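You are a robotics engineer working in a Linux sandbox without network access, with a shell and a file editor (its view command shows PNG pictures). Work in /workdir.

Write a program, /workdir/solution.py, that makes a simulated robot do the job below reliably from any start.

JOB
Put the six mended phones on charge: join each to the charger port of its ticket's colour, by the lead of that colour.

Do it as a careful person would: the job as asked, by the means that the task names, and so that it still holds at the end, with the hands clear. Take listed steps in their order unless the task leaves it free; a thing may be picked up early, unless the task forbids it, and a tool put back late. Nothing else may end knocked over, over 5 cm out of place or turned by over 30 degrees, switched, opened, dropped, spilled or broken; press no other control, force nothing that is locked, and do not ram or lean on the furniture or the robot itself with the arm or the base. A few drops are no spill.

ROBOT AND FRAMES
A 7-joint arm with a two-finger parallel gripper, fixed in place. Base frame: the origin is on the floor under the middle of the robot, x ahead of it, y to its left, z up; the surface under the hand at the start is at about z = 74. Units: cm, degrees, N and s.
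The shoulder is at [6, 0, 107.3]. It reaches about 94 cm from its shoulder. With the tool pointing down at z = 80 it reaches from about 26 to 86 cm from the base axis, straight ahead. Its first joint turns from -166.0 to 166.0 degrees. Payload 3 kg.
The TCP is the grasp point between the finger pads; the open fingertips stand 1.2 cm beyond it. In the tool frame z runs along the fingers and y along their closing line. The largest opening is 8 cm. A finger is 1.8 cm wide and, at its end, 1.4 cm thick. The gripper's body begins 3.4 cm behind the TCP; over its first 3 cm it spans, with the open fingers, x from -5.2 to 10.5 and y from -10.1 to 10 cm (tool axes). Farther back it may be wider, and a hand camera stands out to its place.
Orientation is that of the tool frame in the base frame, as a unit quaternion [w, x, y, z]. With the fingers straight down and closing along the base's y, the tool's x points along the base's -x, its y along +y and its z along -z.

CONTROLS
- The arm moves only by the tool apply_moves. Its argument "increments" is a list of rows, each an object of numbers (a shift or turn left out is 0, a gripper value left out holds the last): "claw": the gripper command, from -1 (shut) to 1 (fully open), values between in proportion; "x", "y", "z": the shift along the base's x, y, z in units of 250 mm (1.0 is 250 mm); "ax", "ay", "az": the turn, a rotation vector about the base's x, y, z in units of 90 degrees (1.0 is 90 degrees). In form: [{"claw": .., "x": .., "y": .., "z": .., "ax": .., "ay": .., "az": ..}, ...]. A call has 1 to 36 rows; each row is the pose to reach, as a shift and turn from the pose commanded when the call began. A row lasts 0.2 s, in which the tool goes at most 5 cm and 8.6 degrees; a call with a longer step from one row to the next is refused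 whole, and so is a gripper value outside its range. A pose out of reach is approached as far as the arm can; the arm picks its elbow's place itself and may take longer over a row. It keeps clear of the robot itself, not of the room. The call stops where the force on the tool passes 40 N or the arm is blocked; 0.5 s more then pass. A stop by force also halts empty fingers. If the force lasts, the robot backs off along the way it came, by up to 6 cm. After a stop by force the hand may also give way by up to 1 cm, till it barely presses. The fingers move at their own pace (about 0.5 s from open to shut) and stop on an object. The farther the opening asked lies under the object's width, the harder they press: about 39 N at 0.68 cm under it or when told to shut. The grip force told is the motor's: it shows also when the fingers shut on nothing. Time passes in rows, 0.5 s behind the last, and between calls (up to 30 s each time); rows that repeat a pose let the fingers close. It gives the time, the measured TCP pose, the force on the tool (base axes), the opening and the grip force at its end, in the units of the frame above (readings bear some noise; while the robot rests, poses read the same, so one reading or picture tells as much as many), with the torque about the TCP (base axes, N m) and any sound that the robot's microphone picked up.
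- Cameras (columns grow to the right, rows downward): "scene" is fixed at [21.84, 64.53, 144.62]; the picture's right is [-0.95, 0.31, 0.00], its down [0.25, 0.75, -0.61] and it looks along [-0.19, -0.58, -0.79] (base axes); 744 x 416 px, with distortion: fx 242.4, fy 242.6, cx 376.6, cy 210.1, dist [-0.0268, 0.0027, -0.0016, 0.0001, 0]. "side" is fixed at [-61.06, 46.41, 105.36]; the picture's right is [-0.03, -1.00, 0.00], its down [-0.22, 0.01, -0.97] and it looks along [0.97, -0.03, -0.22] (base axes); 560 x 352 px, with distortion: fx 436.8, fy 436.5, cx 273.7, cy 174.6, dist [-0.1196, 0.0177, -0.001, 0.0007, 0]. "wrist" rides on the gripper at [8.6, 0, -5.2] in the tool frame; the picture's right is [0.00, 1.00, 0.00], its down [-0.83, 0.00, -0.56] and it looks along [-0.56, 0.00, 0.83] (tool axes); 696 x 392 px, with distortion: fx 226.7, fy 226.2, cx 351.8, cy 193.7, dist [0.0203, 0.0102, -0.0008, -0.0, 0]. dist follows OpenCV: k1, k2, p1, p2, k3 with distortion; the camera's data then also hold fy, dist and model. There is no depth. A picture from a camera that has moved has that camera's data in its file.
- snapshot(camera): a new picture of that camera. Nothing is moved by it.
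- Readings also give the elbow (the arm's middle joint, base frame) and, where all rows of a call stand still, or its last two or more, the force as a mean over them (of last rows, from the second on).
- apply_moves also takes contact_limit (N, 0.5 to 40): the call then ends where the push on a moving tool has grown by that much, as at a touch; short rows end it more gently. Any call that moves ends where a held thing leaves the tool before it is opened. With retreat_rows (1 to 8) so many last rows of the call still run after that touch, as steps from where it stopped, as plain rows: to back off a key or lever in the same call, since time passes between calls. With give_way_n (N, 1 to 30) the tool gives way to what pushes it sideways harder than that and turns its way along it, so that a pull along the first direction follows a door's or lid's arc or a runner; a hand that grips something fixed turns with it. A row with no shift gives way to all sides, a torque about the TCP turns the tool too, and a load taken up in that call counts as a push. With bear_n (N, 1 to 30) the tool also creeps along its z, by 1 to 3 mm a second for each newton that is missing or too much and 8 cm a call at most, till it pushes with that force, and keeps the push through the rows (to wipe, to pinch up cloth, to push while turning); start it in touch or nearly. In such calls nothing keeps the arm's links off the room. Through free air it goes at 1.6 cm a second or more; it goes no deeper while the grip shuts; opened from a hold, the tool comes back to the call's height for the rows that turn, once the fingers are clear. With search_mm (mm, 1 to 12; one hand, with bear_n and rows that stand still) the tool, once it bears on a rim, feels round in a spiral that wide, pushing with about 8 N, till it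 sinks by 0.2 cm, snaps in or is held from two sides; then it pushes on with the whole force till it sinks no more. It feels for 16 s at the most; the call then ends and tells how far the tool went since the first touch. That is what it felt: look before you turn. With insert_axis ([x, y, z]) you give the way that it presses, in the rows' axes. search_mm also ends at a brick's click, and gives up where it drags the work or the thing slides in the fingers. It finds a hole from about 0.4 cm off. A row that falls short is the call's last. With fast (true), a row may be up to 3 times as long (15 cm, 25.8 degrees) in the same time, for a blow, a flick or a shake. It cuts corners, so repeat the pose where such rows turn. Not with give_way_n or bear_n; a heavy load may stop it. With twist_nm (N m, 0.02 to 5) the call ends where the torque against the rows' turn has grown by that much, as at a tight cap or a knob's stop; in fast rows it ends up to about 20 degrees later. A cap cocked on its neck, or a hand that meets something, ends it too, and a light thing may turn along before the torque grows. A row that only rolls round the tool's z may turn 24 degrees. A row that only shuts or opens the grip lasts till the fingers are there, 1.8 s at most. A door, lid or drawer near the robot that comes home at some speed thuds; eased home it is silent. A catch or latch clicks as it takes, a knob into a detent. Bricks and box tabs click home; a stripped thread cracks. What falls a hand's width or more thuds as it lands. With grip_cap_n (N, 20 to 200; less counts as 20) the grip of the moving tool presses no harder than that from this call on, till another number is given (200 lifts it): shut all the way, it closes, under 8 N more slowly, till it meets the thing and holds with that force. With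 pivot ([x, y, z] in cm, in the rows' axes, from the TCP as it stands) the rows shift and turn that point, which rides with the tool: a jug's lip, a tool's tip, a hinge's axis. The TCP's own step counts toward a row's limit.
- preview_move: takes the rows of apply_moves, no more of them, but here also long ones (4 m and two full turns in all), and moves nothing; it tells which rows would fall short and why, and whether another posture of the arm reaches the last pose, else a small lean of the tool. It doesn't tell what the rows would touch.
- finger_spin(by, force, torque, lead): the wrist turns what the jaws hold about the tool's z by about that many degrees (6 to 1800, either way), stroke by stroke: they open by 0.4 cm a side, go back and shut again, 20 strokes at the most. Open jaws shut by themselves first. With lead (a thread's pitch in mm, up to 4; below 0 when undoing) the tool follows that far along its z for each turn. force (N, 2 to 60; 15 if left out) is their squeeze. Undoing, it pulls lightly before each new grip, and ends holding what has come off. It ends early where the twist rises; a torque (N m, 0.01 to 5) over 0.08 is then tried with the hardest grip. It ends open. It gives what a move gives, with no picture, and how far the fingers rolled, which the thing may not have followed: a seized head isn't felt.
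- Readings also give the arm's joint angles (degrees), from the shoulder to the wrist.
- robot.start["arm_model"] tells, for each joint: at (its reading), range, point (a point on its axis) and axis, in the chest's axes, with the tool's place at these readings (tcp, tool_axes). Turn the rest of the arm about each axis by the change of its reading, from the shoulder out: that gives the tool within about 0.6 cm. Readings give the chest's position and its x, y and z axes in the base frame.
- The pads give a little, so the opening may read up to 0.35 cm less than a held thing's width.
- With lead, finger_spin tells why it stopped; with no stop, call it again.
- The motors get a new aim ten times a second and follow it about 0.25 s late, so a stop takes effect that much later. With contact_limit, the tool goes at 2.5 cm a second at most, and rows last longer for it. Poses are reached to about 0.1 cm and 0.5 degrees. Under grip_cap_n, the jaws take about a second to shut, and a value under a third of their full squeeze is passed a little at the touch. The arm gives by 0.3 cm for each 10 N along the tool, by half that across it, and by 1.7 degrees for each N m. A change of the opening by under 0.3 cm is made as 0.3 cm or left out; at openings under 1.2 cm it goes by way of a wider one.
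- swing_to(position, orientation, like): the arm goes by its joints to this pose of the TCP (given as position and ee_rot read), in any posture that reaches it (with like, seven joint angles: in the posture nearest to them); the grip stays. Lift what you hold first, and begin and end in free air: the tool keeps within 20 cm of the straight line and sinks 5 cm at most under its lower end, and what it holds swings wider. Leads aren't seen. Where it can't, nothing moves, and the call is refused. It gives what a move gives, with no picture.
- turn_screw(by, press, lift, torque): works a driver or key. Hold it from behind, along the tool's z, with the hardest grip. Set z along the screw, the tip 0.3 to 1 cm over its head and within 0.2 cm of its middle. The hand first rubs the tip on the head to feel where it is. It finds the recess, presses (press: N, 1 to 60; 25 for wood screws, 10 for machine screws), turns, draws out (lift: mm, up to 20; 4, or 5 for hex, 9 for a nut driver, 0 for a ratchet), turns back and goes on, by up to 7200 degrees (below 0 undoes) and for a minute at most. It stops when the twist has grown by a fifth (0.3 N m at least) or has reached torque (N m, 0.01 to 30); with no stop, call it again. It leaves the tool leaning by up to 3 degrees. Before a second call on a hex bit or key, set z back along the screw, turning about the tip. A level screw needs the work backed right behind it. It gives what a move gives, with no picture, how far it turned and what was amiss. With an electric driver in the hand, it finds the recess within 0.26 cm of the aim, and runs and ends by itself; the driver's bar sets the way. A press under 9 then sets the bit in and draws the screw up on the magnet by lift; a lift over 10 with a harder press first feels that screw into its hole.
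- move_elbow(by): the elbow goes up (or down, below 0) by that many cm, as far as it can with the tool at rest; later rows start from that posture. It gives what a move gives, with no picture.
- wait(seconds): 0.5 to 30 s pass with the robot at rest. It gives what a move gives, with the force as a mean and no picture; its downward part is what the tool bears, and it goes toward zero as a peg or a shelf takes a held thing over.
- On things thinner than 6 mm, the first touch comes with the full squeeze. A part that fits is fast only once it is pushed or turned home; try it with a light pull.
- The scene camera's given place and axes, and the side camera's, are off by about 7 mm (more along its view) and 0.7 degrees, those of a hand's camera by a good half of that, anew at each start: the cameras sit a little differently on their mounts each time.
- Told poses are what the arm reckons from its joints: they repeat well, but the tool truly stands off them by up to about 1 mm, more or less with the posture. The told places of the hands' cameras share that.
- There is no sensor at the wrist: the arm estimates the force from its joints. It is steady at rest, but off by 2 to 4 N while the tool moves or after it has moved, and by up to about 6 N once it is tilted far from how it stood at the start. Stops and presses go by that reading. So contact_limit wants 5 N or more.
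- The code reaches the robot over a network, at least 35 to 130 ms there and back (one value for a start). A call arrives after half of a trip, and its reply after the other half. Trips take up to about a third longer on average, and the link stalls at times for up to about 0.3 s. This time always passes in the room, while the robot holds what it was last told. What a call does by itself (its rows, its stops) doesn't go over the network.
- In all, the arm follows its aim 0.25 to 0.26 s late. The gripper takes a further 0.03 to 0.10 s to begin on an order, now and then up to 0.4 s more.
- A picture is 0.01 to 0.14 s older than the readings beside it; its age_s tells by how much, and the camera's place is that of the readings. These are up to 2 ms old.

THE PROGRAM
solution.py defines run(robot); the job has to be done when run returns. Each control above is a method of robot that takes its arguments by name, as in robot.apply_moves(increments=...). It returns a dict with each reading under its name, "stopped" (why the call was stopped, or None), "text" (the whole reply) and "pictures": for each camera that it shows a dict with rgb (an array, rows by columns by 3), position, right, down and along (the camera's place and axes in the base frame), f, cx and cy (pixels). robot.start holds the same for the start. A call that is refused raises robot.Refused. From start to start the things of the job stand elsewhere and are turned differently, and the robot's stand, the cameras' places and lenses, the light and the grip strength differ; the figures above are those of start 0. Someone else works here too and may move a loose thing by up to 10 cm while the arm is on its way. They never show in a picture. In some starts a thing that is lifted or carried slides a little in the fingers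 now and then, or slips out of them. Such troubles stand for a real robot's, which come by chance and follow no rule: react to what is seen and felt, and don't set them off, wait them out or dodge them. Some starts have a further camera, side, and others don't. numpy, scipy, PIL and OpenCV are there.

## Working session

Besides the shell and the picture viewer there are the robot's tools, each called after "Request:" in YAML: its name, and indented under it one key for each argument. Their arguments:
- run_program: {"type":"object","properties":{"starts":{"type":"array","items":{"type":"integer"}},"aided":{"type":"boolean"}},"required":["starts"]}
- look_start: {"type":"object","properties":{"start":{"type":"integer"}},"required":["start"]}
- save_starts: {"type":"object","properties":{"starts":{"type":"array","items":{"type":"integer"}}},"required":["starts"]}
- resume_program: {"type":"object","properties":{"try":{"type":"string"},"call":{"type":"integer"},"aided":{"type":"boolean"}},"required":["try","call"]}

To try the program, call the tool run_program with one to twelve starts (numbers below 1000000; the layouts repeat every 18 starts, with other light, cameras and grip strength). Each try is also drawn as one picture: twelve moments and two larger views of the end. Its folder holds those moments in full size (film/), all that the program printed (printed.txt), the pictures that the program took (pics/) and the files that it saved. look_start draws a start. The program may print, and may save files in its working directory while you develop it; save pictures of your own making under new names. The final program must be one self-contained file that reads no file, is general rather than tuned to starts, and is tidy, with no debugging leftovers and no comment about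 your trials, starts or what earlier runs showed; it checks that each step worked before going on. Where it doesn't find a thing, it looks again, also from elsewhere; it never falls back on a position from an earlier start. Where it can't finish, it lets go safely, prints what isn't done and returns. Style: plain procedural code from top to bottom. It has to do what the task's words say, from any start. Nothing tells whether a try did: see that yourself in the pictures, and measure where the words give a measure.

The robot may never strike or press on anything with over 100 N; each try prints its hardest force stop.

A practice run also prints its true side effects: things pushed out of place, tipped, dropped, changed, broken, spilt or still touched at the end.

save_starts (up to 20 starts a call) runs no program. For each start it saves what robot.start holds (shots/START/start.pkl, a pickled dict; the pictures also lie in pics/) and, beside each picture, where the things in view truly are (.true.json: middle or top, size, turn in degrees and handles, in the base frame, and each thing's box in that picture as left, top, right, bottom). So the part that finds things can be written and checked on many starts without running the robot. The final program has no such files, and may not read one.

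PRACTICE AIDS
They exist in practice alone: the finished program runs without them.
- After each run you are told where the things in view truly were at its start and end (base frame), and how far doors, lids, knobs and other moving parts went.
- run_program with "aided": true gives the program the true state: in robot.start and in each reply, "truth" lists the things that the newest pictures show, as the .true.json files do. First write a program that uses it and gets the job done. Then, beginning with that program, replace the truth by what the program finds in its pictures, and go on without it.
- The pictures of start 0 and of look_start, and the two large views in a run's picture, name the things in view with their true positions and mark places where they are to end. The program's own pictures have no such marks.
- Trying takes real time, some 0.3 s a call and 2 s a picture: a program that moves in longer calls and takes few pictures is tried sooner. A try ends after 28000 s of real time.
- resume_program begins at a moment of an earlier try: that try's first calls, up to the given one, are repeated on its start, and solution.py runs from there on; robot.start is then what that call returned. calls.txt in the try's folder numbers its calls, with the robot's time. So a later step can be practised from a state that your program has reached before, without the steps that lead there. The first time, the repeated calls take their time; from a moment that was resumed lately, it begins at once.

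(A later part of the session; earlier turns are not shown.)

View /workdir/v/a.png

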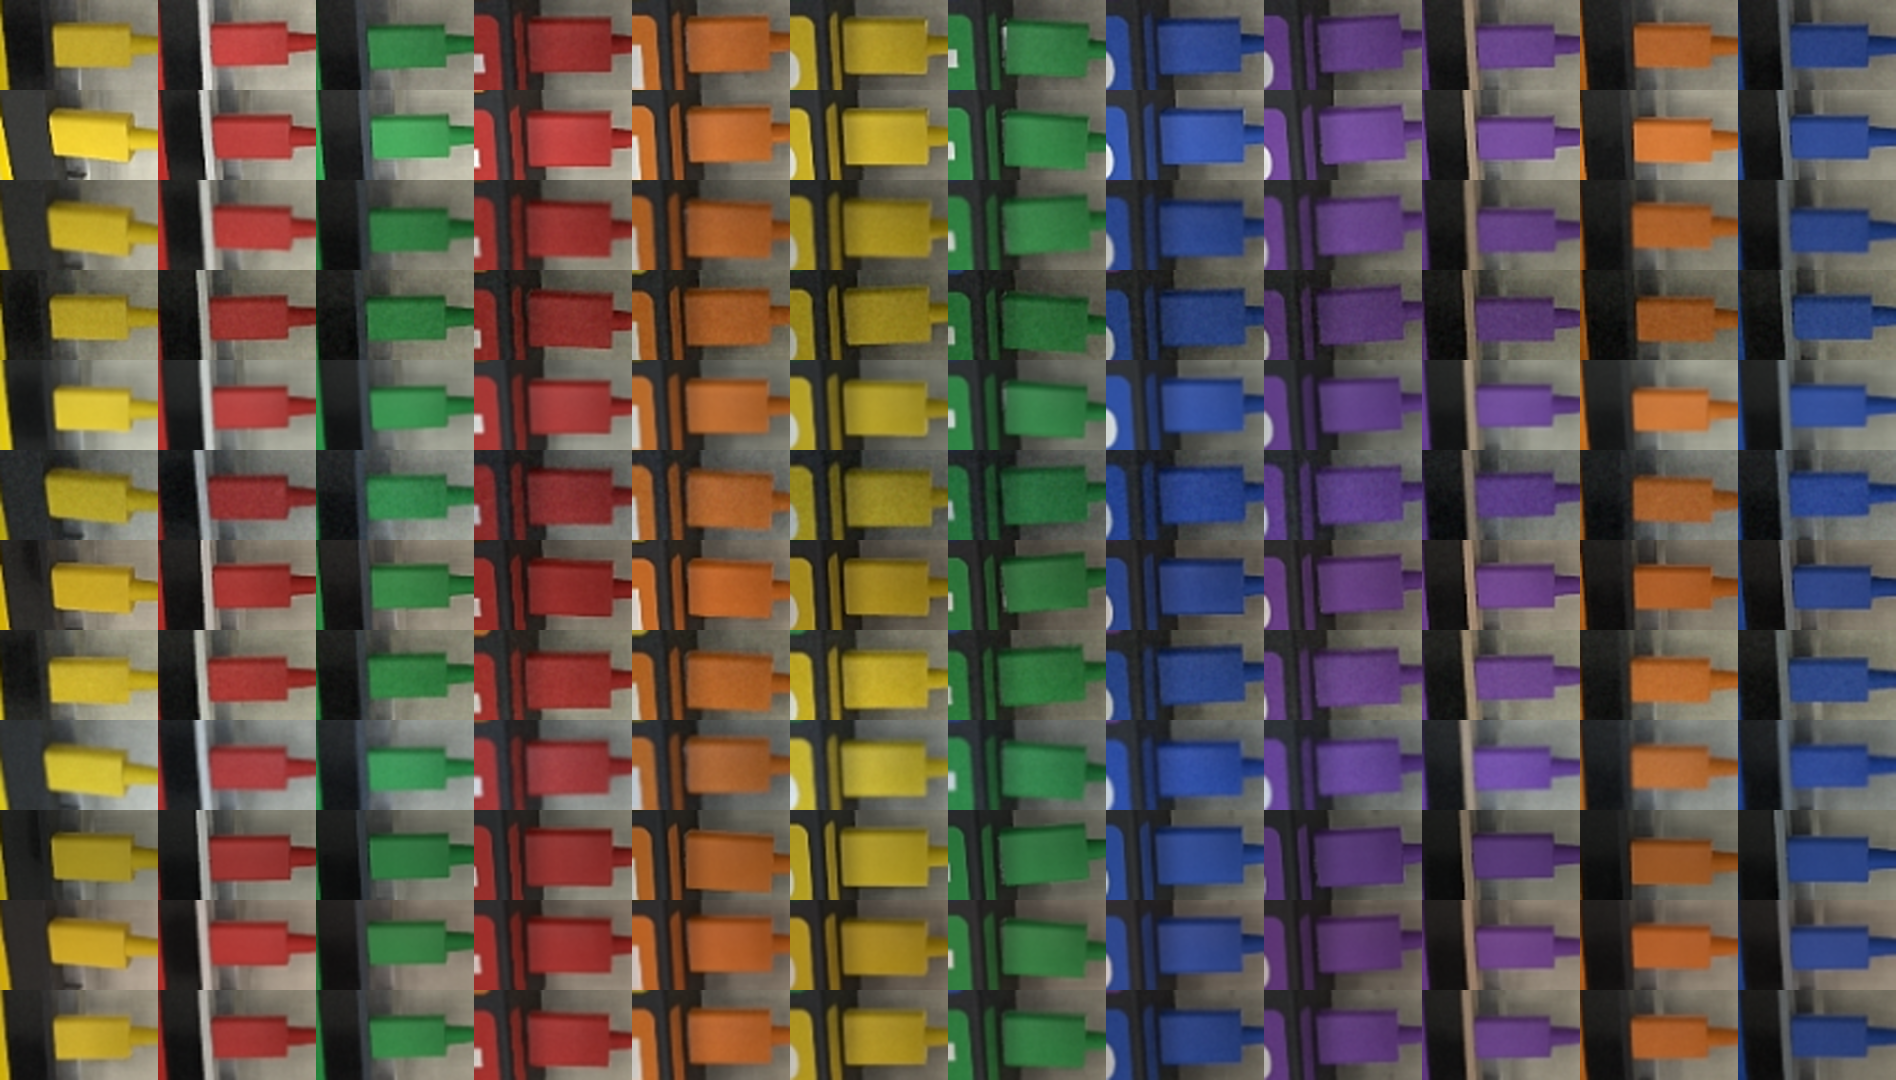

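View /workdir/runs/042_start3112/film.png

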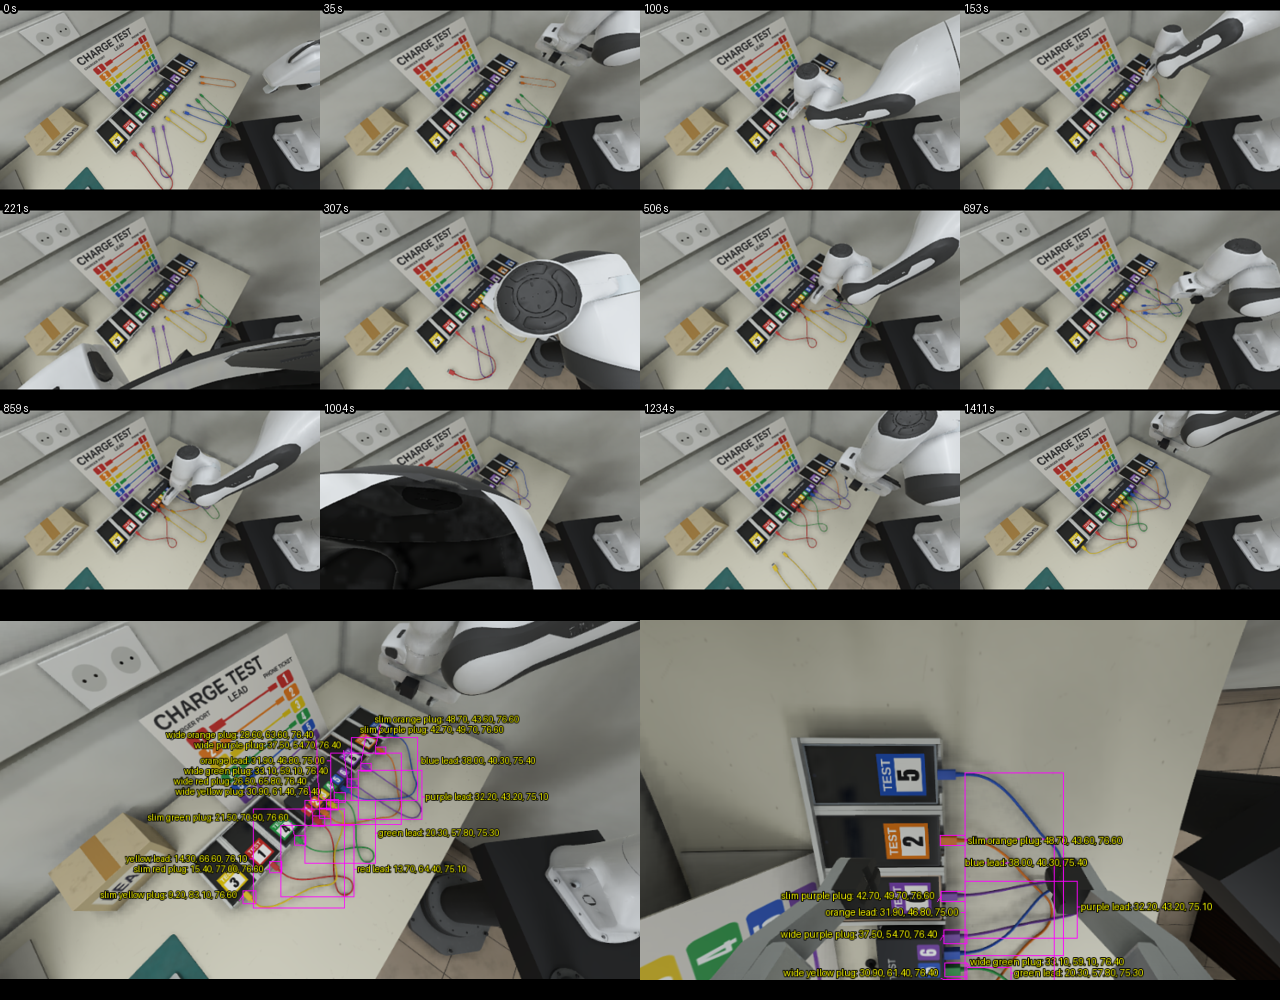

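```bash
cd /workdir; cat mk.sh; cat lq.sh; sh mk.sh; grep -n "STOP" solution.py | head
```

```text
cd /workdir; cat src/p1.py src/p2.py src/p3.py src/p4.py src/p6.py src/p5.py src/dev.py > solution.py; python -c "import solution"
cd /workdir; python lg.py "$@" | grep -v -E '^[0-9]+ [WS][a-z]+ / [0-9]+ \[[^|]*\|OK [0-9]+N gap[-0-9.]+$' | sed -E 's/\|pinch \[[^]]*\] [0-9.]+ spot/|/' | grep -v -E '^[0-9]+ LAY [a-z]+ [-0-9.]+ [01]\.[0-9] w[0-9]+ \| \[[^]]*\] [-0-9.]+ off [012]\.[0-9] c [01]\.[0-9] [-0-9.]+$' | cut -c1-${W:-260}
139:            log('  STOP', state["reading"]["stopped"], hand()[:3, 3].round(2), aim()[:3, 3].round(2), force().round(1))
```

Request:
run_program:
  starts: [3112]

```text
start 3112: the program ran to its end; ended at 4898 s after 4541 calls; force stops 2, the hardest at 40 N; side effects: none; picture: runs/043_start3112/film.png
truly, at the start (base frame, cm): yellow lead middle [15.5, 50.6, 74.2]; wide yellow plug middle [21.8, 61.3, 74.4], turned -43.0 degrees; slim yellow plug middle [25.6, 57.8, 74.3], turned -43.0 degrees; red lead middle [-1.1, 69.5, 74.3]; wide red plug middle [6.7, 79.1, 74.4], turned -48.0 degrees; slim red plug middle [9.8, 75.4, 74.3], turned -51.0 degrees; green lead middle [22.1, 34.2, 74.3]; wide green plug middle [30.7, 42.3, 74.4], turned -62.0 degrees; slim green plug middle [34.0, 39.0, 74.3], turned -56.0 degrees; purple lead middle [4.9, 65.3, 74.2]; wide purple plug middle [16.7, 69.3, 74.4], turned -80.0 degrees; slim purple plug middle [17.2, 64.2, 74.3], turned -84.0 degrees; orange lead middle [42.5, 23.7, 74.2]; wide orange plug middle [43.2, 36.1, 74.4], turned -15.0 degrees; slim orange plug middle [48.2, 34.8, 74.3], turned -15.0 degrees; blue lead middle [20.8, 38.4, 74.3]
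truly, at the end (base frame, cm): yellow lead middle [16.7, 54.3, 75.6]; wide yellow plug middle [30.8, 61.4, 76.4], turned -47.0 degrees; slim yellow plug middle [16.4, 54.2, 74.7], turned -59.0 degrees; red lead middle [13.5, 64.7, 75.2]; wide red plug middle [26.5, 65.8, 76.4], turned -46.0 degrees; slim red plug middle [15.4, 77.0, 76.6], turned -44.0 degrees; green lead middle [20.0, 58.0, 75.1]; wide green plug middle [33.0, 59.2, 76.4], turned -49.0 degrees; slim green plug middle [21.4, 70.9, 76.6], turned -44.0 degrees; purple lead middle [31.3, 44.0, 75.2]; wide purple plug middle [37.5, 54.8, 76.4], turned -44.0 degrees; slim purple plug middle [42.6, 49.7, 76.6], turned -46.0 degrees; orange lead middle [32.3, 46.2, 75.3]; wide orange plug middle [28.7, 63.4, 76.4], turned -41.0 degrees; slim orange plug middle [48.6, 43.7, 76.6], turned -48.0 degrees; blue lead middle [38.0, 40.2, 75.4]
Not done: the slim yellow plug is not in its socket.
Not done: the slim green plug is not in its socket.
```

```bash
cd /workdir; cp final.py solution.py; grep -n "STOP [^N]" runs/043_start3112/log.txt | cut -c1-220 | head -40; echo; W=300 sh lq.sh '043*' | head -120
```

```text
64:  STOP stopped in row 4: the force on the tool changed by as much as was asked; the commanded pose now lies on the row's line, as far along as the tool got [-26.75 -16.85   0.34] [-26.83 -16.77   0.1 ] [-3.5  3.   7.2
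65:  STOP stopped in row 1: the force on the tool changed by as much as was asked; the commanded pose now lies on the row's line, as far along as the tool got [-26.87 -16.92   0.4 ] [-26.91 -16.9    0.1 ] [-0.3  2.6  5.5
70:  STOP stopped in row 5: the force on the tool changed by as much as was asked; the commanded pose now lies on the row's line, as far along as the tool got [-27.29 -16.33   0.35] [-27.45 -16.3    0.1 ] [-2.5 -0.6  3. 
81:  STOP stopped in row 4: the force on the tool changed by as much as was asked; the commanded pose now lies on the row's line, as far along as the tool got [-2.16 14.89  2.5 ] [-2.18 14.98  2.41] [0.4 0.8 0.9]
263:  STOP stopped in row 5: the force on the tool changed by as much as was asked; the commanded pose now lies on the row's line, as far along as the tool got [-13.75  13.65   0.84] [-13.96  13.52   0.42] [ 0.7 -0.6  0.
272:  STOP stopped in row 5: the force on the tool changed by as much as was asked; the commanded pose now lies on the row's line, as far along as the tool got [-10.03  12.72   0.38] [-10.23  12.71   0.1 ] [-0.1  2.6  0.
278:  STOP stopped in row 6: the force on the tool changed by as much as was asked; the commanded pose now lies on the row's line, as far along as the tool got [-11.4   14.24   0.64] [-11.13  14.18   0.47] [0.8 1.3 0.7]
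297:  STOP stopped in row 6: the force on the tool changed by as much as was asked; the commanded pose now lies on the row's line, as far along as the tool got [-20.18  -5.58   0.95] [-20.37  -5.43   0.6 ] [-0.5  0.8  0.
312:  STOP stopped in row 5: the force on the tool changed by as much as was asked; the commanded pose now lies on the row's line, as far along as the tool got [-12.58  -1.11   0.58] [-12.77  -1.12   0.33] [-1.9  2.2 -0.
372:  STOP stopped in row 5: the force on the tool changed by as much as was asked; the commanded pose now lies on the row's line, as far along as the tool got [-20.5   -8.17   0.33] [-20.52  -8.12   0.1 ] [-3.3  2.3  3.
373:  STOP stopped in row 5: the force on the tool changed by as much as was asked; the commanded pose now lies on the row's line, as far along as the tool got [-19.27  -7.86   0.3 ] [-14.75  -6.48   0.3 ] [-3.   2.8  8.
382:  STOP stopped in row 5: the force on the tool changed by as much as was asked; the commanded pose now lies on the row's line, as far along as the tool got [-19.34  -7.78   0.31] [-19.36  -7.78   0.1 ] [-1.6  2.5  1.
425:  STOP stopped in row 1: the force on the tool passed its limit at 40 N (the readings are from after the stop); the commanded pose is now the measured one [-21.04  15.19   0.31] [-21.07  15.24   0.33] [-0.4  2.2  0.8
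454:  STOP stopped in row 3: the force on the tool changed by as much as was asked; the commanded pose now lies on the row's line, as far along as the tool got [-8.42  5.06  2.19] [-8.6   5.2   0.71] [-1.6  3.8  2. ] [w4
459:  STOP stopped in row 5: the force on the tool changed by as much as was asked; the commanded pose now lies on the row's line, as far along as the tool got [-18.57  12.9    0.34] [-18.55  12.89   0.1 ] [0.9 0.2 2.4]
467:  STOP stopped in row 7: the held thing left the tool; the commanded pose is now the measured one [-19.    20.81   8.97] [-6.04 32.4   3.8 ] [-0.6  2.9 -2.7]
532:  STOP stopped in row 2: the force on the tool passed its limit at 40 N (the readings are from after the stop); the commanded pose is now the measured one [-1.19 32.35  2.27] [-0.62 32.39  2.38] [-10.7  -7.    3.6]
570:  STOP stopped in row 5: the force on the tool changed by as much as was asked; the commanded pose now lies on the row's line, as far along as the tool got [-18.     5.98   0.82] [-17.98   5.97   0.38] [0.1 1.6 3.9] 

== 043*Traceback (most recent call last):
  File "/workdir/lg.py", line 4, in <module>
    for l in open(f'runs/{run}/log.txt'):
             ~~~~^^^^^^^^^^^^^^^^^^^^^^^
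FileNotFoundError: [Errno 2] No such file or directory: 'runs/043*/log.txt'
```

View /workdir/runs/043_start3112/film.png

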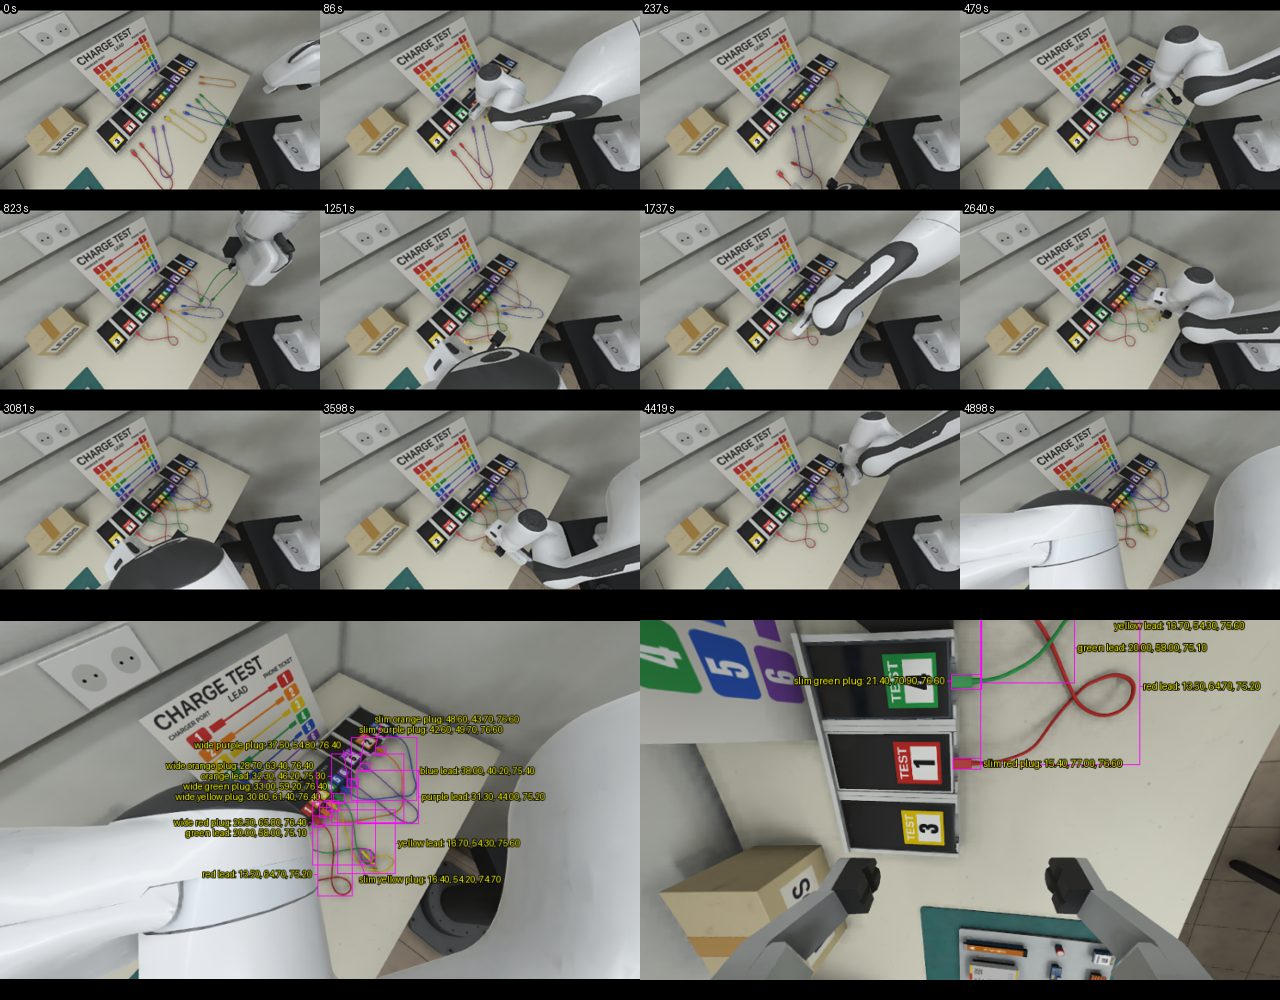

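```bash
cd /workdir; W=330 sh lq.sh 043_start3112 | sed -E 's/stopped in row [0-9]+: the force on the tool changed[^[]*/touch /g' | head -90
```

```text
== 043_start3112
8 LAY green 32.5 0.0 w74 | [-27 -8.2] -15.0 off 9.1 c 3.1 DRAG
9 LAY blue -32.5 0.0 w81 |no pinch [-27.5 -17 0.2]
10 LAY blue -32.5 0.0 w88 | [-26.9 -16.9] 149.0 off 0.5 c 8.7 90.0 |STOP[-26.75 -16.85 0.34] |STOP[-26.87 -16.92 0.4]
11 LAY blue -32.5 0.0 w95 | [-27.6 -16.4] 137.0 off 0.6 c 8.7 90.0 |STOP[-27.29 -16.33 0.35]
13 Sgreen / 6 [-9.2 30.6 0.3] [0 0 0] w109 |STOP[-2.16 14.89 2.5] |OK 13N gap0.09
14 Wgreen / 5 [-10.5 36.9 0.4] [50 0 0] w117 |H dx-0.21 dz0.01 p-0 r0 s0.71 c0.0 g1.51 w |OK 19N gap0.02
16 Syellow / 4 [-9.8 28.2 0.3] [0 0 0] w132 |FAIL 24N gap0.61 |FAIL 25N gap0.61 |FAIL 26N gap0.55 |put down [-17.8 32.2 0]
17 Wyellow / 4 [-11.5 37.1 0.4] [-10 0 0] w142 |landed 0.0 0.0 [-0.07 0.12 0.31] |OK 15N gap0.02
18 Syellow / 3 [-7.1 23.4 0.3] [40 0 0] w150 |I z0.46 p2 r-9 s0.55 |P13.83 e3.5 h-0.3 |DP[1.5 1.8 1.8 2.4 2.8 4.4 6.7 9.5 10.0 10.1 12.3 12.6 13.2 13.7 13.9 14.0 16.8 21.7 22.6 25.5] 11.8 |drag [-14.2 17.7] [-3.9 0.9 -0] 0.2
19 Syellow / 3 [-10.4 23.1 0.3] [40 0 0] w159 |FAIL 23N gap0.43 |FAIL 27N gap0.51 |FAIL 25N gap0.5 |put down [-19.2 21.6 0]
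20 Syellow / 3 [-18.5 22.7 0.3] [50 0 0] w169 |FAIL 24N gap0.52 |H dx0.02 dz-0.01 p-4 r0 s0.67 c0.0 g1.12 w |out of reach |put down [-20.8 12 0]
21 LAY yellow 13.6 0.0 w178 | [-22.6 7] 87.0 off 0.1 c 0.0 90.0 |DRAW
22 Syellow / 3 [-21.1 20.3 0.3] [60 0 0] w185 |I z0.49 p1 r-12 s0.9 |FAIL 26N gap0.63 |FAIL 24N gap0.54 |out of reach |put down [-20.8 11.2 0]
23 Syellow / 3 [-20.3 12.8 0.3] [60 0 0] w195 |I z0.65 p-1 r-35 s0.95 |put down [-19.4 1 0] |rolled 38 |UW 63 63 |UW 72 24
24 Syellow / 3 [-18.1 3.9 0.3] [40 0 0] w202 |I z0.69 p-1 r-38 s0.95 |P1.18 e-1.0 h-0.91 |put down [-7 15 0] |rolled 38 |UW 42 45
25 LAY yellow 13.6 0.0 w209 | [-8.3 15] 7.0 off 0.6 c 0.7 90.0 |DRAW
29 Syellow / 1 [-20.1 14.9 0.3] [50 0 0] w239 |I z0.85 p0 r-50 s0.95 |P1.03 e-1.75 h-0.91 |put down [-20.6 -4.8 0] |rolled 38
30 Syellow / 1 [-21.6 6.2 0.6] [90 0 90] w246 |I z0.76 p-6 r90 s0.95 |put down [-20.6 -4.8 0] |rolled -38
31 Syellow / 1 [-21.3 1.5 0.3] [60 0 0] w253 |I z0.72 p0 r82 s0.92 |put down [-20.8 -6.2 0] |rolled 38 |UW 66 76
32 LAY yellow 13.6 0.0 w260 | [-22.5 -1.4] 66.0 off 0.1 c 0.2 90.0 |DRAW
33 Syellow / 1 [-21.7 15.4 0.6] [60 0 90] w267 |I z0.65 p-1 r84 s0.95 |put down [-7 14.8 0] |rolled -38
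34 Syellow / 1 [-5.7 14.2 0.3] [-10 0 0] w274 |I z0.72 p9 r6 s0.08 |I z2.56 p-18 r60 s0.94 |P2.72 e0.75 h-0.3 |put down [-8.2 5 0] |rolled -38
35 Syellow / 1 [-4.8 5.5 0.3] [-10 0 0] w283 |I z0.78 p2 r66 s0.95 |P3.31 e-2.25 h-0.91 |put down [-20.8 -6 0] |rolled -38 |UW -44 -44
36 LAY yellow 13.6 0.0 w290 | [-26.4 1.6] 29.0 off 4.2 c 2.3 90.0 |DRAW
37 Syellow / 1 [-13.5 13.2 0.3] [-170 0 0] w297 |I z1.0 p24 r35 s0.74 |P47.52 e0.25 h-0.3 |DP[] 45.5 |STOP[-13.75 13.65 0.84]
38 Syellow / 1 [-13.7 13.5 0.3] [180 0 0] w306 |I z0.92 p27 r21 s0.81 |P55.24 e0.25 h-0.3 |DP[38.5 40.5 41.1 43.2 48.3 48.7 50.2 52.6 56.9 57.5 58.8 63.1 67.5 69.3 71.5 74.4 77.4 80.2 81.7 82.6] 53.2 |drag [-10.1 12.8] [5.8 1.6 -0] 7.9 |STOP[-10.03 12.72 0.38]
39 Syellow / 1 [-13.9 13.5 0.3] [-170 0 0] w315 |I z1.05 p19 r41 s0.91 |P34.46 e1.25 h-0.3 |DP[42.2 42.9 46.5 47.9 48.0 48.7 50.9 55.9 58.5 59.0 63.6 64.1 66.8 67.3 73.4 73.4 80.5 81.8 83.9 89.1] 32.5 |STOP[-11.4 14.24 0.64] |put down [-20.8 -6 0] |STOP!8.83] [-20.8 -6 5.91] [0.4 3.2 -1.3][-19.76 -3.99 8.83] |STOP!8.79] [-20.8 -
40 LAY yellow 13.6 0.6 |STOP!15.19] [-19.45 0.23 13.06] [-0.1 2.8 -1.9][-18.54 2.83 15.19] | [-20.4 -5.4] 105.0 off 5.6 c 0.2 90.0 |STOP[-20.18 -5.58 0.95]
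41 Syellow / 1 [-21.1 -3.3 0.6] [110 0 90] w331 |I z0.63 p-2 r83 s0.95 |put down [-11.2 -1.8 0] |rolled -38
42 Syellow / 1 [-13.9 -0.8 0.3] [170 0 0] w338 |I z0.99 p22 r-58 s0.74 |P14.22 e-1.25 h-0.91 |DP[] 12.2 |STOP[-12.58 -1.11 0.58] |put down [-7 -12.8 0] |rolled 38
43 Syellow / 1 [-9.1 -10.9 0.3] [-170 0 0] w347 |I z0.77 p0 r70 s0.95 |P2.34 e-1.75 h-0.91 |put down [-20.8 -17 0] |rolled -38 |UW -38 -38
44 LAY yellow 13.6 0.0 w354 | [-23 -15.3] 57.0 off 2.4 c 2.1 90.0 |DRAW
45 Syellow / 1 [-21 12.2 0.3] [-60 0 0] w361 |I z0.84 p5 r105 s0.89 REV |put down [-20.8 -17 0] |rolled -38 |UW 75 75 |UW 89 52
46 Syellow / 1 [-23.9 -12.2 0.3] [0 0 0] w368 |I z0.79 p1 r-61 s0.95 |put down [-20.8 -17 0] |rolled 38 |STOP!10.14] [-19.83 -20.38 11.83] [-0.8 5.4 0][-20.57 -18.26 10.14] |STOP!10.13] [-19.34 -22.35 13.18] [-1.3 4.9 0.7][-20.65 -18.32 10.13] |STOP!10.22] [-19.41 -16.21 13.15] [-1.6 3 -1.5][-20.63 -18.25 10.22] |STOP!10.12] [-1
47 Syellow / 1 [-21.4 -12.3 0.6] [10 0 90] w375 |I z1.02 p14 r101 s0.83 |P20.48 e-2.25 h-0.91 |DP[1.0 1.0 1.0 1.1 1.1 1.1 1.2 1.3 4.6 9.3 14.2 16.7 18.7 21.0 21.6 22.3 23.1 24.5 26.2 26.2] 18.5 |drag [-24 -7] [5.9 -0.8 -0] 1.7
48 LAY yellow 13.6 0.0 w384 | [-22.8 -14] 102.0 off 2.1 c 18.8 90.0
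49 Syellow / 1 [-18.2 -13.7 0.3] [20 0 0] w391 |I z0.72 p0 r112 s0.95 |P11.27 e-1.25 h-0.91 |DP[2.6 3.4 4.2 4.4 4.6 5.1 7.8 12.4 13.6 20.7 20.9 23.4 25.8 34.0 34.0 48.7 49.3 62.3 64.1 69.9] 9.3 |drag [-20.5 -8.3] [5.7 1.8 -0] 2.1 |STOP[-20.5 -8.17 0.33] |STOP[-19.27 -7.86 0.3]
50 Syellow / 1 [-18.1 -13.7 0.6] [10 0 90] w400 |I z0.62 p-1 r-64 s0.95 |P9.62 e-2.0 h-0.91 |DP[3.2 3.6 4.5 4.5 4.7 6.4 6.4 8.2 13.7 15.5 18.4 21.0 23.4 26.9 37.9 41.9 52.7 58.5 64.2 67.0] 7.6 |drag [-19.3 -7.9] [0.7 6 -0] 3.6 |STOP[-19.34 -7.78 0.31]
51 Syellow / 1 [-20.1 -9.6 0.3] [30 0 0] w409 |I z0.72 p0 r114 s0.95 |P15.24 e-1.25 h-0.91 |DP[0.9 0.9 1.0 1.0 1.1 1.1 1.2 1.3 4.4 10.2 15.1 22.5 26.6 27.3 27.4 27.5 30.2 33.6 44.6 47.9] 13.2 |drag [-23.2 -5.3] [1.9 5.7 -0] 0.1
52 LAY yellow 13.6 0.0 w418 | [-27.7 -2.6] 70.0 off 2.4 c 0.8 90.0 |DRAW
53 Syellow / 1 [-16.3 20.9 0.3] [-140 0 0] w425 |I z0.62 p-1 r-1 s0.85
54 Syellow / 1 [-16.4 20.7 0.3] [-140 0 0] w432 |I z0.6 p-1 r-2 s0.85
55 Syellow / 1 [-16.3 20.8 0.3] [-140 0 0] w439 |I z0.56 p-1 r5 s0.85
56 LAY yellow 13.6 0.0 w446 | [-14.6 22.3] 44.0 off 0.4 c 0.3 90.0 |DRAW
57 Syellow / 1 [-21.1 14.3 0.3] [-90 0 0] w453 |I z0.56 p-1 r-3 s0.79 REV
58 Syellow / 1 [-21.1 14.7 0.3] [-90 0 0] w460 |I z0.63 p0 r-3 s0.79 REV |STOP!1: the force on the tool passed[-21.04 15.19 0.31]
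59 Syellow / 1 [-21.1 14.9 0.3] [-90 0 0] w467 |I z0.57 p0 r-1 s0.76 REV
60 LAY yellow 13.6 0.0 w474 | [-19.4 19.8] 15.0 off 0.6 c 0.2 90.0 |DRAW
61 Syellow / 1 [-22.4 15 0.3] [-100 0 0] w481 |I z0.71 p0 r120 s0.84 REV |put down [-7 28 0] |rolled -38
62 Syellow / 1 [-11.9 23.2 0.3] [-80 0 0] w488 |P3.84 e-0.25 h0.3 REV |put down [-7 28 0]
63 Syellow / 1 [-8 25.9 0.3] [-80 0 0] w495 |P1.04 e-0.25 h0.3 REV |put down [-8.6 5.2 0] |STOP[-8.42 5.06 2.19]
64 LAY yellow 13.6 0.0 w502 | [-18.6 13] 4.0 off 2.0 c 8.8 90.0 |STOP[-18.57 12.9 0.34] |DRAW
65 Syellow / 1 [-20.6 15.1 0.3] [-30 0 0] w509 |STOP!7: the held thing left the tool;[-19 20.81 8.97] |put down [-7 -18.4 0]
66 Syellow / 1 [-18.5 18.9 0.3] [-30 0 0] w516 |FAIL 22N gap0.49 |H dx-0.05 dz0.00 p-6 r0 s0.65 c0.0 g1.12 w |out of reach |put down [-7 31.4 0]
67 Syellow / 1 [-7.1 30.4 0.3] [10 0 0] w525 |I z0.71 p4 r-34 s0.82 |P5.57 e2.25 h-0.3
68 LAY yellow 13.6 0.0 w532 | [-9.5 27.6] -39.0 off 1.7 c 1.1 90.0 |DRAW
69 Syellow / 1 [-15.4 16.8 0.3] [0 0 0] w539 |I z0.78 p-5 r41 s0.39 |P31.81 e-1.5 h-0.91 |DP[7.3 13.0 13.9 19.1 23.9 31.0 31.3 36.4 44.5 54.6 55.6 60.8] 29.8 |drag [-19.7 17.5] [0.4 6 -0] 0.5
70 Syellow / 1 [-13.8 17.3 0.3] [0 0 0] w548 |I z1.31 p1 r81 s0.35 |I z0.3 p-2 r-1 s0.13
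71 Syellow / 1 [-20.4 16.5 0.3] [-110 0 0] w557 |I z0.61 p3 r7 s0.74 |P17.16 e-2.25 h0.3 REV |DP[26.5 36.9] 15.2 |put down [-7 -18.4 0]
72 LAY yellow 13.6 0.0 w566 |no pinch [-9.7 -17.6 0.2]
73 Syellow / 1 [-7.4 -15.5 0.3] [40 0 0] w573 |I z0.45 p2 r9 s0.53 |P33.22 e3.5 h-0.3 |DP[20.8 26.1 33.1] 31.2 |drag [-10.1 -17.3] [0.9 -3.9 -0] 5.4
74 Syellow / 1 [-7.3 -17.7 0.3] [50 0 0] w582 |P10.03 e1.25 h-0.3 |DP[78.1 101.2 118.7] 8.0 |H dx0.11 dz0.12 p-4 r0 s0.52 c0.0 g1.15 w |STOP!2.24] [-0.67 32.4 2.39] [-27.3 -1.1 1.1][-1.84 32.79 2.24] |FAIL 28N gap0.27 |STOP!2: the force on the tool passed[-1.19 32.35 2.27] |FAIL 23N gap-0.18 |H dx-0.04 dz0.04 p0 r-0 s0.47 c0.0 g
75 Syellow / 1 [-10.7 -4.7 0.3] [-40 0 0] w594 |I z0.73 p-0 r5 s0.85
76 LAY yellow 13.6 0.0 w601 | [-16.8 -5.1] 172.0 off 1.9 c 1.1 90.0 |DRAW
77 Syellow / 1 [-17.4 12.4 0.3] [40 0 0] w608 |I z0.7 p1 r104 s0.87 |P8.04 e-0.5 h-0.6 |DP[7.0 8.4 13.4 18.5 23.1 39.7 42.1 46.3 48.9 50.6 55.1 56.0 56.8 66.2 69.8 70.9 73.0 78.6 80.2 84.7] 6.0 |put down [-8.8 4.4 0] |rolled 38
78 Syellow / 1 [-16.4 5.8 0.3] [0 0 0] w617 |I z0.67 p1 r8 s0.82 |P22.87 e-0.91 h-0.91 |DP[47.4 57.0 73.0 82.3] 20.9
79 Syellow / 1 [-16.8 6.1 0.3] [0 0 0] w626 |I z0.63 p2 r8 s0.84 |P30.7 e-1.25 h-0.91 |DP[69.7 74.5 77.4 77.5 81.8] 28.7 |STOP[-18 5.98 0.82]
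SEAT Sb-4 So-7 Sp-4 Wp7 Wb6 Wg12 Wy9 Wo11 Wr7 Sg4 |sleeve 0.43 |FAIL 23N gap-0.35 Sr-7 |home 10 t 4897.8
```

```bash
cd /workdir; sed -n 96,185p runs/043_start3112/log.txt | cut -c1-330
```

```text
  plan {'cost': 0.0, 'hold': -0.3, 'opening': 2.14, 'entry': -0.3, 'gap': 2.14, 'side': 0.0, 'squeeze': 200.0, 'draw_back': -0.0} way 1.0 [w134]
  held [0.37 0.   0.02] [ 0.  15.5  0. ] -> [ 0.32  0.02 -0.02] [-0.1 14.  -0. ] [0.63] cov 0.0 1.12
  socket [-0.01 -0.   -0.  ] [0.39]
  push False [ 1.   0.5 -1.2] [-0.61  0.15 -0.12] -0.75:0.78:[1,0,0] -0.6:0.62:[2,-1,1] -0.45:0.62:[6,-1,-1] -0.3:0.62:[11,-2,0] -0.15:0.62:[16,1,-1] 0.0:0.62:[21,3,-3] 0.15:0.61:[24,4,-3] [w135]
  held [ 0.32  0.02 -0.02] [-0.1 14.  -0. ] -> [ 0.33  0.02 -0.05] [-0.1 14.  -0. ] [0.67] cov 0.0 1.12
  socket [0.01 0.   0.01] [0.47]
  push False [-1.1  0.9 -1.2] [-0.61  0.19 -0.11] -0.75:0.7:[-1,2,-1] -0.6:0.61:[2,1,-1] -0.45:0.61:[5,3,-2] -0.3:0.61:[8,3,-2] -0.15:0.61:[15,6,-3] 0.0:0.61:[17,4,-3] 0.15:0.61:[25,8,-4] [w136]
  held [ 0.33  0.02 -0.05] [-0.1 14.  -0. ] -> [ 0.35  0.02 -0.07] [-0.1 13.2 -0. ] [0.65] cov 0.0 1.12
  socket [ 0.02 -0.    0.01] [0.47]
  push False [-1.1  0.8  0.3] [-0.55  0.31 -0.13] -0.75:0.76:[0,-1,3] -0.6:0.61:[-1,0,2] -0.45:0.56:[3,0,1] -0.3:0.58:[9,2,1] -0.15:0.55:[9,2,0] 0.0:0.55:[15,4,-1] 0.15:0.54:[18,3,-2] 0.3:0.55:[26,7,-3]
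  put down [-17.8  32.2   0. ] [w137] [w138] [w139] [w140] [w141]
  costs {'y': -29.5, 'b': 4.5}
17 wide yellow plug of 4 [-11.5  37.1   0.4] [-10.   0.   0.] t 1168.9 [w142] [w143]
  inspect [-11.47  37.03   0.39] [-9. -0. -2.] [0.94 0.87] 0.86 [1.8, 1.23, 1.61, 1.82, 1.8]
  plan {'cost': 0.0, 'hold': -0.2, 'opening': 2.48, 'entry': -0.2, 'gap': 2.48, 'side': 0.0, 'squeeze': 200.0, 'draw_back': -0.0} way 1.0 [w144]
  held [0.23 0.   0.16] [0.  3.1 0. ] -> [0.21 0.02 0.15] [-0.   2.6  0. ] [0.74] cov 0.0 1.51
  socket [ 0.   -0.02  0.01] [0.66]
  landed 0.0 0.0 [-0.07  0.12  0.31]
  push True [ 0.2  1.1 -0.9] [-0.02  0.01 -0.02] -1.02:1.07:[0,1,0] -0.87:0.94:[-1,0,2] -0.72:0.83:[0,-1,4] -0.57:0.68:[2,0,2] -0.42:0.57:[2,-1,3] -0.27:0.46:[6,-1,0] -0.12:0.44:[7,-1,0] 0.03:0.29:[8,1,-1] 0.18:0.08:[8,2,-1] 0.33:0.01:[10,1,0] 0.48:0.02:[15,3,-2] [w145] [w146] [w147] [w148] [w149]
  costs {'y': -70.0, 'b': 4.5}
18 slim yellow plug of 3 [-7.1 23.4  0.3] [40.  0.  0.] t 1253.2 [w150] [w151]
  inspect [-7.17 23.52  0.46] [41.  2. -9.] [0.55 0.9 ] 0.8 [1.45, 1.35, 1.31, 1.44, 1.48]
  plan {'cost': 13.83, 'hold': -0.3, 'opening': 1.82, 'entry': 3.5, 'gap': 0.0, 'side': 0.0, 'squeeze': 200.0, 'draw_back': -0.0} way 1.0 [w152] [w153]
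  drag plans [1.5, 1.8, 1.8, 2.4, 2.8, 4.4, 6.7, 9.5, 10.0, 10.1, 12.3, 12.6, 13.2, 13.7, 13.9, 14.0, 16.8, 21.7, 22.6, 25.5] 11.8
  drag [-14.2  17.7] [-3.9  0.9 -0. ] 0.2 [w154] [w155] [w156] [w157] [w158]
  costs {'y': -60.0, 'b': 4.5}
19 slim yellow plug of 3 [-10.4  23.1   0.3] [40.  0.  0.] t 1299.2 [w159] [w160]
  inspect [-10.29  23.21   0.37] [44.  0. -2.] [0.92 0.92] 0.78 [1.85, 1.48, 1.78, 1.8, 1.82]
  plan {'cost': 0.18, 'hold': -0.3, 'opening': 2.1, 'entry': -0.3, 'gap': 2.1, 'side': 0.0, 'squeeze': 200.0, 'draw_back': -0.0} way 1.0 [w161]
  held [ 0.33  0.   -0.1 ] [ 0.  15.4  0. ] -> [ 0.34  0.01 -0.1 ] [-0.3 14.8 -0.1] [0.64] cov 0.0 1.15
  socket [-0.02 -0.   -0.  ] [0.37]
  push False [ 0.1 -1.  -1.2] [-0.43 -0.05 -0.  ] -0.75:0.84:[0,0,1] -0.6:0.66:[-1,-2,0] -0.45:0.52:[0,-2,-1] -0.3:0.46:[3,-1,-2] -0.15:0.44:[9,2,-4] 0.0:0.44:[14,4,-4] 0.15:0.44:[19,6,-5] 0.3:0.43:[23,8,-6] [w162]
  held [ 0.34  0.01 -0.1 ] [-0.3 14.8 -0.1] -> [ 0.3   0.01 -0.1 ] [-0.3 13.7 -0.1] [0.65] cov 0.0 1.12
  socket [-0.02  0.   -0.01] [0.42]
  push False [-0.1  1.9 -1.9] [-0.51  0.19 -0.1 ] -0.75:0.78:[0,0,0] -0.6:0.64:[-2,1,1] -0.45:0.52:[3,3,1] -0.3:0.51:[8,5,0] -0.15:0.52:[10,5,0] 0.0:0.51:[18,6,-1] 0.15:0.51:[21,7,-2] 0.3:0.51:[27,9,-4] [w163]
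  held [ 0.3   0.01 -0.1 ] [-0.3 13.7 -0.1] -> [ 0.31  0.01 -0.12] [-0.  13.3 -0.1] [0.65] cov 0.0 1.12
  socket [ 0.   -0.    0.01] [0.47]
  push False [ 1.1  0.8 -2.6] [-0.5   0.24 -0.09] -0.75:0.85:[0,-2,0] -0.6:0.7:[1,-3,-1] -0.45:0.51:[2,-2,-2] -0.3:0.5:[6,-1,-2] -0.15:0.51:[12,1,-4] 0.0:0.52:[18,3,-4] 0.15:0.5:[20,2,-3] 0.3:0.5:[25,3,-4]
  put down [-19.2  21.6   0. ] [w164] [w165] [w166] [w167] [w168]
  UW -30 -6
  costs {'y': -50.0, 'b': 4.5}
20 slim yellow plug of 3 [-18.5  22.7   0.3] [50.  0.  0.] t 1414.5 [w169] [w170]
  inspect [-18.41  22.76   0.43] [49.  1. -9.] [0.92 0.9 ] 0.81 [1.82, 1.34, 1.7, 1.85, 1.82]
  plan {'cost': 0.0, 'hold': -0.3, 'opening': 2.17, 'entry': -0.3, 'gap': 2.17, 'side': 0.0, 'squeeze': 200.0, 'draw_back': -0.0} way 1.0 [w171]
  held [ 0.35  0.   -0.04] [ 0.  15.9  0. ] -> [ 0.24  0.02 -0.08] [-0.1 14.4 -0. ] [0.63] cov 0.0 1.12
  socket [-0.03  0.   -0.01] [0.42]
  push False [-0.9  1.9 -2. ] [-0.52 -0.03 -0.1 ] -0.75:0.79:[-1,1,-2] -0.6:0.64:[-2,0,-2] -0.45:0.52:[3,2,-3] -0.3:0.52:[9,6,-3] -0.15:0.52:[14,8,-4] 0.0:0.52:[18,10,-4] 0.15:0.52:[24,13,-6] [w172]
  held [ 0.24  0.02 -0.08] [-0.1 14.4 -0. ] -> [ 0.26  0.01 -0.09] [-0.1 10.3 -0. ] [0.67] cov 0.0 1.12
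  socket [-0.01 -0.   -0.  ] [0.37]
  out of reach
  put down [-20.8  12.    0. ] [w173] [w174] [w175] [w176] [w177]
  costs {'y': -40.0, 'b': 4.5}
21 LAY yellow 13.6 0.0 t 1500.5 [w178] [w179]
  pinch [-22.6   6.8] 0.1 spot [-22.6   7. ] 87.0 off 0.1 c 0.0 90.0
  DRAW [w180] [w181] [w182] [w183] [w184]
  costs {'y': -30.0, 'b': 4.5}
22 slim yellow plug of 3 [-21.1  20.3   0.3] [60.  0.  0.] t 1540.1 [w185] [w186]
  inspect [-21.15  20.4    0.49] [ 64.   1. -12.] [0.92 0.9 ] 0.74 [1.82, 1.39, 1.73, 1.85, 1.82]
  plan {'cost': 0.0, 'hold': -0.3, 'opening': 2.2, 'entry': -0.3, 'gap': 2.2, 'side': 0.0, 'squeeze': 200.0, 'draw_back': -0.0} way 1.0 [w187]
  held [0.37 0.   0.03] [ 0.  16.1  0. ] -> [ 0.19  0.02 -0.  ] [-0.3 14.8 -0.1] [0.6] cov 0.0 1.12
  socket [-0.02  0.   -0.01] [0.24]
  push False [-1.6  0.2 -1.4] [-0.63  0.27 -0.1 ] -0.75:0.81:[1,-1,-2] -0.6:0.67:[0,-1,-2] -0.45:0.67:[4,0,-2] -0.3:0.66:[9,0,-2] -0.15:0.65:[13,1,-3] 0.0:0.67:[18,3,-3] 0.15:0.63:[20,3,-2] 0.3:0.63:[26,4,-3] [w188]
  held [ 0.19  0.02 -0.  ] [-0.3 14.8 -0.1] -> [ 0.17  0.02 -0.03] [-0.3 13.7 -0.1] [0.6] cov 0.0 1.12
  socket [-0.01 -0.   -0.  ] [0.39]
  push False [ 0.3  0.5 -0.9] [-0.54  0.26 -0.09] -0.75:0.81:[0,-1,2] -0.6:0.66:[0,-2,1] -0.45:0.6:[4,0,0] -0.3:0.6:[8,-1,-2] -0.15:0.59:[13,2,-2] 0.0:0.59:[19,5,-3] 0.15:0.54:[24,5,-3] [w189]
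  held [ 0.17  0.02 -0.03] [-0.3 13.7 -0.1] -> [-0.02  0.02 -0.05] [-0.2 11.2 -0.1] [0.67] cov 0.0 1.12
  socket [0.01 0.   0.01] [0.47]
  out of reach
  put down [-20.8  11.2   0. ] [w190] [w191] [w192] [w193] [w194]
  UW -38 -5
  costs {'y': -20.0, 'b': 4.5}
23 slim yellow plug of 3 [-20.3  12.8   0.3] [60.  0.  0.] t 1649.0 [w195] [w196]
  inspect [-20.11  12.95   0.65] [ 57.  -1. -35.] [0.95 0.95] 0.77 [1.51, 1.51, 1.64, 1.9, 1.87]
  plan {'cost': 0.4, 'hold': -0.91, 'opening': 2.25, 'entry': -1.0, 'gap': 2.25, 'side': 0.0, 'squeeze': 200.0, 'draw_back': -2.5} way 1.0
  put down [-19.4   1.    0. ]
  rolled 38 [w197] [w198] [w199] [w200] [w201]
  UW 63 63
  UW 72 24
  UW 34 -6
  costs {'y': -10.0, 'b': 4.5}
24 slim yellow plug of 3 [-18.1   3.9   0.3] [40.  0.  0.] t 1704.5 [w202] [w203]
  inspect [-18.04   3.81   0.69] [ 39.  -1. -38.] [0.95 0.95] 0.78 [1.38, 1.21, 1.35, 1.9, 1.43]
  plan {'cost': 1.18, 'hold': -0.91, 'opening': 1.89, 'entry': -1.0, 'gap': 1.89, 'side': 0.0, 'squeeze': 200.0, 'draw_back': -0.0} way 1.0
  put down [-7. 15.  0.]
  rolled 38 [w204] [w205] [w206] [w207] [w208]
  UW 42 45
  costs {'y': 0.0, 'b': 4.5}
25 LAY yellow 13.6 0.0 t 1759.9 [w209] [w210]
  pinch [-7.5 14.5] 0.0 spot [-8.3 15. ] 7.0 off 0.6 c 0.7 90.0
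  DRAW [w211] [w212] [w213] [w214] [w215]
```

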